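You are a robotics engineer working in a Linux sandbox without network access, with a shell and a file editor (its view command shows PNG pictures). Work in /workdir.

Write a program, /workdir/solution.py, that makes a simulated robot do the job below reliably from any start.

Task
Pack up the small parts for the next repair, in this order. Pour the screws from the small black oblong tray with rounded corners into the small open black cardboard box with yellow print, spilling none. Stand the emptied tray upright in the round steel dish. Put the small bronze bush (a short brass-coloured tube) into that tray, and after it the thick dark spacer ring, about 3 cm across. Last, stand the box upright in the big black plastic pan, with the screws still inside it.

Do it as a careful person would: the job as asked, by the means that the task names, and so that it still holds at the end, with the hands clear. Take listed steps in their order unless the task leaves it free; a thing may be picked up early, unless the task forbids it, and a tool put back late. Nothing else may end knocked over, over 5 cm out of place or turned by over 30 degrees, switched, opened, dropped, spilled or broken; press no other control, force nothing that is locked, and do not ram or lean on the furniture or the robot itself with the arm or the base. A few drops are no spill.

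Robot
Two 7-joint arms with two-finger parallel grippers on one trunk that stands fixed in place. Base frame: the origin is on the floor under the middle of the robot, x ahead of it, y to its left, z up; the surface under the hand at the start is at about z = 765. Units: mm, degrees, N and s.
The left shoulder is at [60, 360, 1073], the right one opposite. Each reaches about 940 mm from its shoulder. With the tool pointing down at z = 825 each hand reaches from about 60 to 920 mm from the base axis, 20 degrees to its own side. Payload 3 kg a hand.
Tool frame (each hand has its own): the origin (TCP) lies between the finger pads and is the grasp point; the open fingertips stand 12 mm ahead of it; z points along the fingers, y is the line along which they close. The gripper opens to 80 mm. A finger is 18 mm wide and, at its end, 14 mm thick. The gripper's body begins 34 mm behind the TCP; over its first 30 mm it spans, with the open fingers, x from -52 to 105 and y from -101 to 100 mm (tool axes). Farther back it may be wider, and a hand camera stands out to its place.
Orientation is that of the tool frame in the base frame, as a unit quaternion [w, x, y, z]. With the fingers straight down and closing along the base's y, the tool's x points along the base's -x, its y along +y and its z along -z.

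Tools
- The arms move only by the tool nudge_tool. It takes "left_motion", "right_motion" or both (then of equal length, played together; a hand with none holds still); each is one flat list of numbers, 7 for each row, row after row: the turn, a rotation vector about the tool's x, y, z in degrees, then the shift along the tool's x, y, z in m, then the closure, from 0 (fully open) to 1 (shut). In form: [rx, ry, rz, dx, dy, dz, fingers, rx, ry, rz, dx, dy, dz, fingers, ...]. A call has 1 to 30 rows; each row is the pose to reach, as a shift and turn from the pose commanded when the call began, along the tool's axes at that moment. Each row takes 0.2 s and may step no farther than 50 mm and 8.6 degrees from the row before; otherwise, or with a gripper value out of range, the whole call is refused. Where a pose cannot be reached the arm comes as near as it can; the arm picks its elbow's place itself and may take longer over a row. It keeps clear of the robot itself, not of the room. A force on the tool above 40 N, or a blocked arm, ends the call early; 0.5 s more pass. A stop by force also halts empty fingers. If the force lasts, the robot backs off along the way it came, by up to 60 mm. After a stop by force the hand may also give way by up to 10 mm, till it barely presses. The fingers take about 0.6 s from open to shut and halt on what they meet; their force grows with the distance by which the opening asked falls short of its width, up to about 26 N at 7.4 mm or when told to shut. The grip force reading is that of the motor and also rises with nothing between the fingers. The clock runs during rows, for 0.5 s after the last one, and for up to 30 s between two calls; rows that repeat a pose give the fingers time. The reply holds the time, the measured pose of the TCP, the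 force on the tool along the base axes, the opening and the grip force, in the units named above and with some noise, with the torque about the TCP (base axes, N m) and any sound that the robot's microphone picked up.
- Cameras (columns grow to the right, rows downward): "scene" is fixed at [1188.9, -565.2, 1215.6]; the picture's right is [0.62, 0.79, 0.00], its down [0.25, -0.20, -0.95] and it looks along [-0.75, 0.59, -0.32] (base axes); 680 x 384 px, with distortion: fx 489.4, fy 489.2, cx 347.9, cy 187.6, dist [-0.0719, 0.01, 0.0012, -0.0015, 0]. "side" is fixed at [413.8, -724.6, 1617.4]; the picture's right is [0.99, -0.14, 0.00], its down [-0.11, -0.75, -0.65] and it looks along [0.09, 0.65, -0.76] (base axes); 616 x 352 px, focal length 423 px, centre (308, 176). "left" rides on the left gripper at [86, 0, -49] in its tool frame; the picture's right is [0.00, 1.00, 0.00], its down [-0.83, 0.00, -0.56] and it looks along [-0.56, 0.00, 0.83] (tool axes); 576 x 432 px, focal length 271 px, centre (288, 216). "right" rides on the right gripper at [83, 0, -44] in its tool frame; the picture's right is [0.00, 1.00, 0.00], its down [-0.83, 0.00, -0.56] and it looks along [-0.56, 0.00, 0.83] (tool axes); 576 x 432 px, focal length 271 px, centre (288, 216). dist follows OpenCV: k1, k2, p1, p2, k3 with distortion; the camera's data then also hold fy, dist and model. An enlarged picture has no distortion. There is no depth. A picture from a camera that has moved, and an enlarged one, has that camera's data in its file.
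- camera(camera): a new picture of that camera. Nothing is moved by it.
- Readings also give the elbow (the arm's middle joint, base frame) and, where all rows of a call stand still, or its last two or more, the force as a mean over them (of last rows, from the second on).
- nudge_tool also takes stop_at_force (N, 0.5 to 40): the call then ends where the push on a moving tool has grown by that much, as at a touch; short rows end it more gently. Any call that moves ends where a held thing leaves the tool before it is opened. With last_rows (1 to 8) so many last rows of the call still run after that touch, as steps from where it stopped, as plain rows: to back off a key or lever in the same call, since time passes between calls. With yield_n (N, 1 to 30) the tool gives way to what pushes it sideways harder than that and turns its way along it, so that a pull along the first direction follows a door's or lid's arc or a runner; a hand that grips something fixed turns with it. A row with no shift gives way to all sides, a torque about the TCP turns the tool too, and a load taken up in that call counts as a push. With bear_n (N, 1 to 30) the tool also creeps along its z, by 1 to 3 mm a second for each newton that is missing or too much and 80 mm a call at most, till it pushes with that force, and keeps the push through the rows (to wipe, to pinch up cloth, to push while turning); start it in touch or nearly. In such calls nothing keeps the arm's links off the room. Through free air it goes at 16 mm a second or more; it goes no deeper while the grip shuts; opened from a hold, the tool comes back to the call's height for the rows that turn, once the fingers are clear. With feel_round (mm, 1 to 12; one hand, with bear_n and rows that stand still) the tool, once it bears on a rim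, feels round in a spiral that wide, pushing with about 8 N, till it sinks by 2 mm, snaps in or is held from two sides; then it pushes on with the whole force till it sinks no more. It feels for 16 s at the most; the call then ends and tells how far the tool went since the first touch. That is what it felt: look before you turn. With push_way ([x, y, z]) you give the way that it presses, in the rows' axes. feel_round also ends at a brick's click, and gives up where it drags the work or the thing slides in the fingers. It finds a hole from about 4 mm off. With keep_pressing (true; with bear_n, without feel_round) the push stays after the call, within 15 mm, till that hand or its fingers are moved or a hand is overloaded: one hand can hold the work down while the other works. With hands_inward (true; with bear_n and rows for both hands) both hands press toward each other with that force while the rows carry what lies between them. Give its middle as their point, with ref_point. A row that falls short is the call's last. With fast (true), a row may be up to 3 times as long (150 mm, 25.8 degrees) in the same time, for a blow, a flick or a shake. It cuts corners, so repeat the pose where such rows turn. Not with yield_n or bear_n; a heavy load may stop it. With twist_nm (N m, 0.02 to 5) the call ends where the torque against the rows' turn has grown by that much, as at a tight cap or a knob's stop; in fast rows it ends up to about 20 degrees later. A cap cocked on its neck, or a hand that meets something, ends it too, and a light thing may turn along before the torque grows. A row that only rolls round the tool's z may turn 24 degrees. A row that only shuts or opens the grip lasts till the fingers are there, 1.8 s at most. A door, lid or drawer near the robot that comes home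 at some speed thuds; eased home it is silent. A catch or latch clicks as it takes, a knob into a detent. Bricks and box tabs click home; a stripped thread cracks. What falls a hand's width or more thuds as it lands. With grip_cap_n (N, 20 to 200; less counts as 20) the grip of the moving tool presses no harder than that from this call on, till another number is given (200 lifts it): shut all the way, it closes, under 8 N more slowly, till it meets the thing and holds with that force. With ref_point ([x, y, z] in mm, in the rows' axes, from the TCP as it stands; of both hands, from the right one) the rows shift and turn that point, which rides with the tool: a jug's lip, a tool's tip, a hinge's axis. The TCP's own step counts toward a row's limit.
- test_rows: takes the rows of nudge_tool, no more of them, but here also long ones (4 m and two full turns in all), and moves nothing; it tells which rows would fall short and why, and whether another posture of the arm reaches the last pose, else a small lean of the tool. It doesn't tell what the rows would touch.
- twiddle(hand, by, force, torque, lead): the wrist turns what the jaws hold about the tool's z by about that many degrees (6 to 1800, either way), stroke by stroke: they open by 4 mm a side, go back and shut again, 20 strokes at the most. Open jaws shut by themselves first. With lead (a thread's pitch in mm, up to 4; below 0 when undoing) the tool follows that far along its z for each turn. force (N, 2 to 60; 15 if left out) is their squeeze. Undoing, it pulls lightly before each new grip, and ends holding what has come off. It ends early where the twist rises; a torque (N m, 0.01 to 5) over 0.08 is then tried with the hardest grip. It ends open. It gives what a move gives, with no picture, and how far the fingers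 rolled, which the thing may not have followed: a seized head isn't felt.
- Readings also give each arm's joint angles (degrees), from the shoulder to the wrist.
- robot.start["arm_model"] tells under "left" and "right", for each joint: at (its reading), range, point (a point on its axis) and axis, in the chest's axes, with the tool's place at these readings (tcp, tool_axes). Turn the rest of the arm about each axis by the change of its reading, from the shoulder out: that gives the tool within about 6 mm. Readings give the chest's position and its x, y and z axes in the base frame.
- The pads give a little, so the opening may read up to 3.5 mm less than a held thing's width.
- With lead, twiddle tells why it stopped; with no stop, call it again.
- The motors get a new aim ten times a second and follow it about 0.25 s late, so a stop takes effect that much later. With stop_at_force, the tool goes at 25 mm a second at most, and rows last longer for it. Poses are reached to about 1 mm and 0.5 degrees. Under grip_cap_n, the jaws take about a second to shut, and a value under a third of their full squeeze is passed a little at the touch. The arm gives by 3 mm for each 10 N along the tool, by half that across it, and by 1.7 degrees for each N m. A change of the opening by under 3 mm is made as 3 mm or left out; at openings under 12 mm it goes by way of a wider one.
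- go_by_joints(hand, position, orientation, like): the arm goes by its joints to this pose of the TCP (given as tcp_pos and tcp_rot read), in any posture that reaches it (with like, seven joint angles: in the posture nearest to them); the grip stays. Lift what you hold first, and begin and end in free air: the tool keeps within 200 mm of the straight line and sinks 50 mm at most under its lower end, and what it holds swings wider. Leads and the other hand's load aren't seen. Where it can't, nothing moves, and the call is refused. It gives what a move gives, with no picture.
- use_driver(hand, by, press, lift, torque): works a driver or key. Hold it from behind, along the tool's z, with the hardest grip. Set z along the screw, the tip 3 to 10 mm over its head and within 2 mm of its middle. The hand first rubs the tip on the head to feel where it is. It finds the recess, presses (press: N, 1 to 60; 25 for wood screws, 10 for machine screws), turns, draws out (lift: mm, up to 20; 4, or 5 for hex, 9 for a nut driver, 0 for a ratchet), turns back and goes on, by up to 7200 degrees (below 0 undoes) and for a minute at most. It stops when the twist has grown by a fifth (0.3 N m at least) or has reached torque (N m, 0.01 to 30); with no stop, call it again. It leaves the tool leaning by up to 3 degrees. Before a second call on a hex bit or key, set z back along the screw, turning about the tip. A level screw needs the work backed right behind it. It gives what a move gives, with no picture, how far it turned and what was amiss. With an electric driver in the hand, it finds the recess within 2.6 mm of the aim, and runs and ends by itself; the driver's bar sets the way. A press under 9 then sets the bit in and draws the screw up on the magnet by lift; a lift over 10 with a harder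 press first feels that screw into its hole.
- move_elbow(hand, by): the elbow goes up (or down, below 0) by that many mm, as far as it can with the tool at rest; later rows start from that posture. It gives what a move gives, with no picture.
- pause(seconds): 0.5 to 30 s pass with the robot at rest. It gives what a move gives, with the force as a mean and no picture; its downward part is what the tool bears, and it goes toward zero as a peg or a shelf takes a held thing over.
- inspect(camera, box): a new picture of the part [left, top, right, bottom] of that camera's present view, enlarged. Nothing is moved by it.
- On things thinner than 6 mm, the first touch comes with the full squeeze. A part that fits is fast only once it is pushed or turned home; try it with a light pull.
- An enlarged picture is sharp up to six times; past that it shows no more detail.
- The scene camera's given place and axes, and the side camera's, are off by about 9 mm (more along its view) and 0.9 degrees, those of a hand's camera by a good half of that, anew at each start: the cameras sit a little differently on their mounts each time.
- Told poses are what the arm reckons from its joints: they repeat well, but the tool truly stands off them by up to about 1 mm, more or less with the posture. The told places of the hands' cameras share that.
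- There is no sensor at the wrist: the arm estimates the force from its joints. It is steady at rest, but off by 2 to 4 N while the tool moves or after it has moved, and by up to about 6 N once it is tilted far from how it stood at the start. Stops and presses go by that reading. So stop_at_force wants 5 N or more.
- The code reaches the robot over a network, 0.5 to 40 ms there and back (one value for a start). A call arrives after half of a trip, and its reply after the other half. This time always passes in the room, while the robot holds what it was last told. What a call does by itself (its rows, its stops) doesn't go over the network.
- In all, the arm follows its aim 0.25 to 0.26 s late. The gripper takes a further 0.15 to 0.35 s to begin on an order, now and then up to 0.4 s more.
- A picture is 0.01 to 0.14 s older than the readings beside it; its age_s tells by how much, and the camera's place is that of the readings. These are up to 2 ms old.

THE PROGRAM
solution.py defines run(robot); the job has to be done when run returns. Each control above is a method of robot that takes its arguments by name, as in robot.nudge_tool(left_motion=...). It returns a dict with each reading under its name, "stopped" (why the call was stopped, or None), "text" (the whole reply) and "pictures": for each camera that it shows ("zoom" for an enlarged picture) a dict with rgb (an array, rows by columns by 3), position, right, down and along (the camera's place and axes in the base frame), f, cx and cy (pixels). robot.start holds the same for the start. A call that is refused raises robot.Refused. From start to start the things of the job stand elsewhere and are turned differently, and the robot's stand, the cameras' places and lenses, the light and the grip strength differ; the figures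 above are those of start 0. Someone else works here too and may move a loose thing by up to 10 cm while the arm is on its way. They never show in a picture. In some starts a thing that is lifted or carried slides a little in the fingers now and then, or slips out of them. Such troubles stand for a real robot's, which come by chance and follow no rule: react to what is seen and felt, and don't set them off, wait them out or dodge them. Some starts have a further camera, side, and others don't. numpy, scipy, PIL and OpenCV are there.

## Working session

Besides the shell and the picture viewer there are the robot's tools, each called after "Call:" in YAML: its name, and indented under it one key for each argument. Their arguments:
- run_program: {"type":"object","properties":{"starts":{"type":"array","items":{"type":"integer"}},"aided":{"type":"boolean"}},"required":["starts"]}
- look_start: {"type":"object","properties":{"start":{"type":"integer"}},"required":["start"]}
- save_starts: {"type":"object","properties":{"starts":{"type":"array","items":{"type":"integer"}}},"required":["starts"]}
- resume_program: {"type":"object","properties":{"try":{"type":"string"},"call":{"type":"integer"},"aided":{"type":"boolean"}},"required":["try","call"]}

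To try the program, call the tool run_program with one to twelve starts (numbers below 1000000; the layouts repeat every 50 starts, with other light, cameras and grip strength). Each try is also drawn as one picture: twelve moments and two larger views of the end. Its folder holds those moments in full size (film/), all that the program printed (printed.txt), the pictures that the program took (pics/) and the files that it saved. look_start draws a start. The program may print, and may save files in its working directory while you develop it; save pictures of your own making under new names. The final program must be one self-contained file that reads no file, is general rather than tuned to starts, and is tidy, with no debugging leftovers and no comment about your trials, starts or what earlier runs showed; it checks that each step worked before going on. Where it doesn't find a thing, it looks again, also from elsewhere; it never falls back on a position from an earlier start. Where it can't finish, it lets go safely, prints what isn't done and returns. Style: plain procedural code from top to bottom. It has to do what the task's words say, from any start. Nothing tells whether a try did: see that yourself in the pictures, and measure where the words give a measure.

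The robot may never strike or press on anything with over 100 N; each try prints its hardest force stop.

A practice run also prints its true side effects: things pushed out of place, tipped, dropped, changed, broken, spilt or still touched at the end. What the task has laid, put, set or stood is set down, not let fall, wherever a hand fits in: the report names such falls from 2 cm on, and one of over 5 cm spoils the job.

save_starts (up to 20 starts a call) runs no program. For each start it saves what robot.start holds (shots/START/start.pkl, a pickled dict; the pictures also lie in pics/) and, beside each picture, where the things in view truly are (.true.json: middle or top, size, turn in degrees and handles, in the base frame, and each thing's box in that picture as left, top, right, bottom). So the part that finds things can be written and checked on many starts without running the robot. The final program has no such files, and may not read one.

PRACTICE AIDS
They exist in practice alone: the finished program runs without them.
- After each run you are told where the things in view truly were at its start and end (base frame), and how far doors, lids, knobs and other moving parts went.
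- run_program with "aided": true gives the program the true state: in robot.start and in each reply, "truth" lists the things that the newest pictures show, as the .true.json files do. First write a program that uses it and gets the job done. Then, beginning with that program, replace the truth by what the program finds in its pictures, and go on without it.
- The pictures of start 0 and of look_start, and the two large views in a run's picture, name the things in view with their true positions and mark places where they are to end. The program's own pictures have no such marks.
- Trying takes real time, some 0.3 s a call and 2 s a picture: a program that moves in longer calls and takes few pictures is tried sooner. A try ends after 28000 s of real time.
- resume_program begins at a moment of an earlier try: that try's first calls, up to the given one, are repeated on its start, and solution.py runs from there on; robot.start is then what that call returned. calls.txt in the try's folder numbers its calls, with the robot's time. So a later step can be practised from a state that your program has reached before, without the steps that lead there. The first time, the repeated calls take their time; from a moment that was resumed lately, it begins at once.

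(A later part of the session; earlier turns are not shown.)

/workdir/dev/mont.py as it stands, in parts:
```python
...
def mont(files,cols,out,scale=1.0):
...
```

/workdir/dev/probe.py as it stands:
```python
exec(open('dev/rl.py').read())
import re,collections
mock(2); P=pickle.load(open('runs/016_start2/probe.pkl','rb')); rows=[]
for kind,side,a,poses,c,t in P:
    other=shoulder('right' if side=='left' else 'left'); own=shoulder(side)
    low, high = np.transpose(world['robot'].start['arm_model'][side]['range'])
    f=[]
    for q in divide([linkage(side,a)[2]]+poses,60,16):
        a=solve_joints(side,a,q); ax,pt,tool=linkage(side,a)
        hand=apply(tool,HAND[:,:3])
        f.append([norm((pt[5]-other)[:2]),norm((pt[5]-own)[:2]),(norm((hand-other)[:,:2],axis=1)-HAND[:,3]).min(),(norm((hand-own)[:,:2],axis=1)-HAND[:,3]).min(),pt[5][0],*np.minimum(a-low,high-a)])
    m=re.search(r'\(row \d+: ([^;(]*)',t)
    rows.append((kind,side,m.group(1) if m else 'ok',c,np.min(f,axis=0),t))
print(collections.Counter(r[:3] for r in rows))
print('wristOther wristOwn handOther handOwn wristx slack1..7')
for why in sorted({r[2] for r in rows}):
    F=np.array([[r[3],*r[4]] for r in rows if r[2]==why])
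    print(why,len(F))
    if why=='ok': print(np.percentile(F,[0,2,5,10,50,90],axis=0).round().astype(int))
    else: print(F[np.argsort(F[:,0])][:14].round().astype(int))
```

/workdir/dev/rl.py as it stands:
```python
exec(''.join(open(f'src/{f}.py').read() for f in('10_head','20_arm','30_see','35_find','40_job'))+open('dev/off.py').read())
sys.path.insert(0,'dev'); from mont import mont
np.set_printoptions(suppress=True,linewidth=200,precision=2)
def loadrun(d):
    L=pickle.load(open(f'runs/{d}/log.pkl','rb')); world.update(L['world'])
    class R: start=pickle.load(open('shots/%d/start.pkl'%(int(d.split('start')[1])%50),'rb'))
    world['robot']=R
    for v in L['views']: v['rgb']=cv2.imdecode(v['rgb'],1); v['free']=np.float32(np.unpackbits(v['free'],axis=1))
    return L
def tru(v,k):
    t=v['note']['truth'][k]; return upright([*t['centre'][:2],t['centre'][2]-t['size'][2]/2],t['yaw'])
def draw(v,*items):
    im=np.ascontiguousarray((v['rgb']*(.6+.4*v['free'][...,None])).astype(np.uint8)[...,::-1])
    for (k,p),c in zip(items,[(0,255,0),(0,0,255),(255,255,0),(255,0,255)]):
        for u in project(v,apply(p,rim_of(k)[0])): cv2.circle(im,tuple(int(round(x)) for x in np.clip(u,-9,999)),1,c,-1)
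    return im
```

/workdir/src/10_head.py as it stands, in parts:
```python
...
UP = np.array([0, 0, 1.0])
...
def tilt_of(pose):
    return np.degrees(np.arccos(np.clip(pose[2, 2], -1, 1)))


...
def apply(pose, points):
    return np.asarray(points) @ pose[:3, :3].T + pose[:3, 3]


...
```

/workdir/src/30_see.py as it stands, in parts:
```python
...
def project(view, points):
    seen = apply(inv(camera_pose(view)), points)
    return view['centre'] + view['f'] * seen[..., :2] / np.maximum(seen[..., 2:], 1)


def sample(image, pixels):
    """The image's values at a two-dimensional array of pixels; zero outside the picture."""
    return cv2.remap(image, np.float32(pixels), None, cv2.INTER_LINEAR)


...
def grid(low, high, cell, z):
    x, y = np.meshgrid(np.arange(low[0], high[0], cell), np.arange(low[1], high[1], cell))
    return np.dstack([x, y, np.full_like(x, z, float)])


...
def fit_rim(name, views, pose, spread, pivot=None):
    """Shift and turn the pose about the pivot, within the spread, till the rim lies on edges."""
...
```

```bash
cd /workdir && sed -i 's/a=solve_joints(side,a,q); ax/b=solve_joints(side,a,q,40); a=a if b is None else b; ax/' dev/probe.py && python dev/probe.py
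```

```text
Counter({('put', 'left', 'ok'): 140, ('put', 'right', 'ok'): 139, ('pour', 'left', 'ok'): 125, ('pour', 'right', 'ok'): 67, ('pour', 'left', 'joint 5, 6 at its end '): 22, ('pour', 'left', 'joint 2, 7 at its end '): 18, ('pour', 'right', 'joint 5, 6 at its end '): 11, ('put', 'left', 'joint 7 at its end '): 6, ('pour', 'left', "the arm would meet the robot's body"): 5, ('put', 'right', 'joint 7 at its end '): 5, ('put', 'right', 'the arm would meet the other arm'): 4, ('put', 'left', 'the arm would meet the other arm'): 3, ('pour', 'right', 'the arm would meet the other arm'): 2, ('put', 'left', "the arm would meet the robot's body"): 1, ('put', 'right', "the arm would meet the robot's body"): 1, ('put', 'right', 'the arm is stretched'): 1})
wristOther wristOwn handOther handOwn wristx slack1..7
joint 2, 7 at its end  18
[[116 198 449 160 404 206  34   3  79  44  79  38  14]
 [116 371 419 375 382 390  52   3  79  38  73  38  13]
 [116 257 408 223 359 243  34   3  76  36  77  38  15]
 [116 309 361 323 330 337  38   5  77  27  61  38   3]
 [116 215 455 136 412 171  26   3  79  45  84  38  15]
 [116 358 388 347 340 343  44   3  74  32  75  38  15]
 [117 372 374 364 326 350  44   3  73  29  74  38  15]
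 [117 240 495 145 460 187  28   3  82  49  91  38  15]
 [117 259 322 245 283 253  28   3  70  19  68  38  14]
 [117 355 390 363 361 382  47   3  78  32  68  38  12]
 [117 350 435 317 389 315  42   3  77  41  81  38  15]
 [117 284 415 293 390 330  45   3  81  37  69  38   9]
 [118 309 370 275 318 264  32   3  72  29  77  38  16]
 [118 342 453 260 414 253  31   3  79  45  90  38  16]]
joint 5, 6 at its end  33
[[109 371 247 312 237 244  92  33  66   8  86   5  10]
 [109 254 263 253 234 253  19   9  66   9  58  37   7]
 [114 274 276 269 247 267  24   5  66  11  63  37  12]
 [115 345 242 284 231 244  93  33  65   7  93   5  10]
 [116 187 416 136 369 174  28   3  77  37  77  38  15]
 [119 259 421 170 375 173  21   3  76  38  85  38  16]
 [120 307 420 215 375 196  22   3  76  38  88  38  16]
 [121 300 408 215 361 195  22   3  75  36  86  38  16]
 [121 282 413 161 369 131  13   3  76  37  90  38  16]
 [121 273 400 154 354 121  11   3  74  34  88  38  16]
 [122 276 304 205 249 159  14   3  66  17  78  37  17]
 [122 238 246 167 236 244  96  38  61   8  90   5   5]
 [122 187 250 160 223 168   9   8  64   7  59  37   9]
 [123 285 299 240 245 205  21   3  66  16  74  37  16]]
joint 7 at its end  11
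[[  4 399 467 240 419 304 112  63 149  48  84  40  99]
 [  5 375 473 241 419 335 121  56 133  50 134  69  65]
 [  5 400 473 277 419 356 118  47 134  50 109  46  59]
 [  6 355 473 176 419 301 115  47 127  50 108  44  49]
 [  6 424 473 297 419 367 121  54 132  49 133  71  44]
 [  6 394 473 254 419 343 118  44 125  50 112  47  40]
 [  6 370 417 193 414 232 118  66 125  37 120  44  36]
 [  7 411 432 243 419 289 120  64 125  40 124  45  29]
 [ 17 426 473 289 419 344 119  44 115  49 116  46  16]
 [ 23 440 384 305 387 264 121  74 134  31 137  52  13]
 [ 40 476 271 328 292 200  89  78 140  10 113  22  44]]
ok 471
[[  1 209 224 123 140  43   3  13  19   3   3   3   3]
 [  1 235 236 163 181 154   6  18  32   5  12   5   3]
 [  2 265 247 178 205 195  21  23  65   7  28   5   7]
 [  2 284 254 207 231 224  34  26  70   9  41   6  10]
 [ 25 434 361 346 316 307 110  54 138  26 103  44  60]
 [116 519 473 415 419 401 122  83 160  50 152  84 115]]
the arm is stretched 1
[[  6 399 473 292 419 377 117  31 125  49 119  59  33]]
the arm would meet the other arm 9
[[  5 313 473 176 419 299 113  46 140  50 104  54  85]
 [  5 298 473 128 419 273 112  48 136  49 103  49  76]
 [  9 289 473 120 419 262 107  44 144  50  78  38  92]
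 [ 28 227 473 147 419 261 102  43 148  49 138  86 115]
 [ 35 233 473  94 419 189 100  60 147  50 126  86 115]
 [ 36 293 473  93 419 249 112  50 132  49 101  44  66]
 [131 207 248 142 241 244 105  34  65   8  91   5  10]
 [131 200 255 133 250 235 105  35  67   9  91   6   7]
 [134 253 473 140 419 291 118  35 123  49 123  74   5]]
the arm would meet the robot's body 7
[[  7 435 354 256 373 220 113  74 132  25 122  34  37]
 [ 27 231 396 121 349 126  21  40  89  34  72  31  19]
 [ 28 221 427 108 384 126  23  40  93  40  73  31  19]
 [ 34 222 342 126 296 138  16  40  45  23  85  32  19]
 [ 42 233 362 112 313  99  14  40  77  27  70  31  19]
 [ 99 242 394  99 353  51   9  39  85  33  76  29  19]
 [187 486 250 415 154 203 101  65  35   7   3  21  19]]
```

```bash
cd /workdir && cat > /tmp/a.py <<'E'
exec(open('dev/rl.py').read())
ims=[]
for d,i in (('014_start0',20),('014_start1',38),('014_start2',42),('014_start3',20)):
    L=loadrun(d)
    for k in range(3):
        v=L['views'][i+k+(d[-1]=='2')*0]; print(d,i+k,v['note']['by'][-2:],[np.round(apply(inv(tru(v,'box')),t['centre'])).astype(int).tolist() for t in v['note']['screws']])
        ims.append(np.ascontiguousarray(v['rgb'][:330,120:460,::-1]))
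mont(ims,6,'/tmp/m.png',.75)
E
python /tmp/a.py
```

```text
014_start0 20 ['pour', 'look'] [[-14, -31, 91], [11, -27, 87], [-2, -23, 83], [10, -21, 80]]
014_start0 21 ['run', 'pour'] [[-24, -5, 6], [-8, 26, 6], [3, 16, 6], [19, 25, 6]]
014_start0 22 ['run', 'pour'] [[-24, -5, 6], [3, 16, 6]]
014_start1 38 ['pour', 'look'] [[0, -29, 88], [13, -28, 87], [-5, -23, 83], [8, -21, 80]]
014_start1 39 ['run', 'pour'] [[14, 23, 6], [-3, 2, 10], [-15, 15, 6], [-2, -10, 6]]
014_start1 40 ['run', 'pour'] [[14, 23, 6], [-15, 15, 6]]
014_start2 42 ['carry', 'look'] [[-1, -81, 91], [10, -60, 90], [-4, -45, 89], [8, -20, 88]]
014_start2 43 ['pour', 'look'] [[-1, -25, 86], [13, -25, 86], [-6, -23, 82], [8, -20, 79]]
014_start2 44 ['run', 'pour'] [[-20, 2, 6], [21, 25, 10], [-11, 10, 6], [9, 15, 6]]
014_start3 20 ['pour', 'look'] [[10, -26, 89], [20, -23, 91], [4, -25, 86], [14, -17, 82]]
014_start3 21 ['run', 'pour'] [[2, 12, 6], [10, 29, 6], [1, 3, 10], [-5, -24, 6]]
014_start3 22 ['run', 'pour'] [[-5, -24, 6]]
```

View /tmp/m.png

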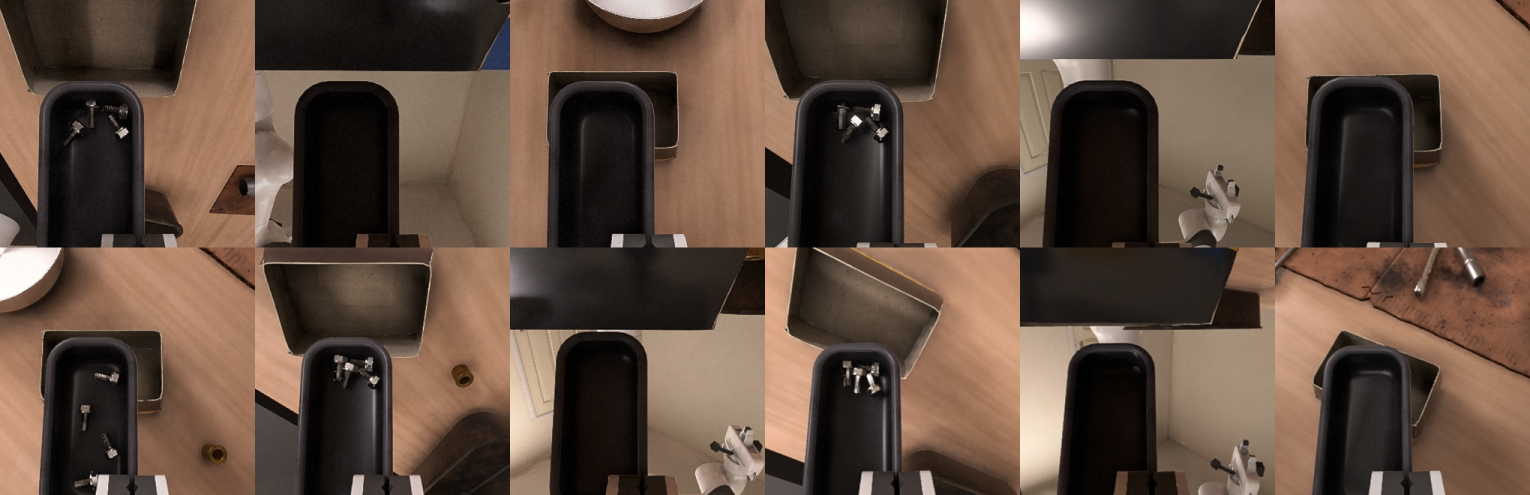

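```bash
cd /workdir && cat > /tmp/a.py <<'E'
exec(open('dev/rl.py').read())
for d in ('014_start0','014_start1','014_start2','014_start3'):
    L=loadrun(d); out=[]
    for i,v in enumerate(L['views']):
        h=v['note']['held']
        if not(h and h['name']=='tray'): continue
        T=v['note']['tcp']@inv(h['grasp']); s,T=fit_rim('tray',[dict(v,free=np.ones_like(v['free']))],T,(2.5,.7,2.5,1,6,1),v['note']['tcp'])
        res=[]
        g=np.log(cv2.GaussianBlur(np.float32(v['rgb']).mean(axis=2),(0,0),1)+25)
        c=np.sqrt(np.maximum(cv2.cornerMinEigenVal(g,7),0))
        P=grid((-15,-15),(38,16),1,0); ok=norm(np.maximum(np.abs(P[...,:2])-(28,5),0),axis=2)<10
        for z in (6,):
            val=sample(c,project(v,apply(T,P+z*UP)))*ok
        sc=[float(sample(cv2.dilate(c,np.ones((15,15))),project(v,np.array([[t['centre']]])))[0,0]) for t in v['note']['screws'] if -15<apply(inv(T),t['centre'])[0]<45 and abs(apply(inv(T),t['centre'])[2]-6)<9]
        out.append('%d t%.0f s%.2f %.3f %s'%(i,tilt_of(T),s,val.max(),np.round(sc,3).tolist()))
    print(d,' | '.join(out))
E
python /tmp/a.py
```

```text
014_start0 19 t1 s0.34 0.470 [0.269, 0.445, 0.361] | 20 t52 s0.34 0.434 [0.384, 0.336, 0.23, 0.239] | 21 t127 s0.36 0.042 [] | 22 t0 s0.34 0.076 [] | 23 t0 s0.32 0.076 []
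014_start1 37 t4 s0.33 0.351 [0.349, 0.341, 0.305] | 38 t50 s0.36 0.407 [0.254, 0.278, 0.161, 0.349] | 39 t126 s0.39 0.025 [] | 40 t3 s0.32 0.063 [] | 41 t2 s0.31 0.069 []
014_start2 41 t5 s0.35 0.323 [0.326, 0.325, 0.268] | 42 t2 s0.37 0.328 [0.34, 0.333, 0.33] | 43 t50 s0.35 0.389 [0.327, 0.354, 0.367, 0.34] | 44 t126 s0.39 0.038 []
014_start3 19 t11 s0.32 0.405 [0.324, 0.259, 0.287] | 20 t51 s0.35 0.402 [0.326, 0.388, 0.354, 0.346] | 21 t126 s0.38 0.023 [] | 22 t1 s0.34 0.067 [] | 23 t5 s0.35 0.092 []
```

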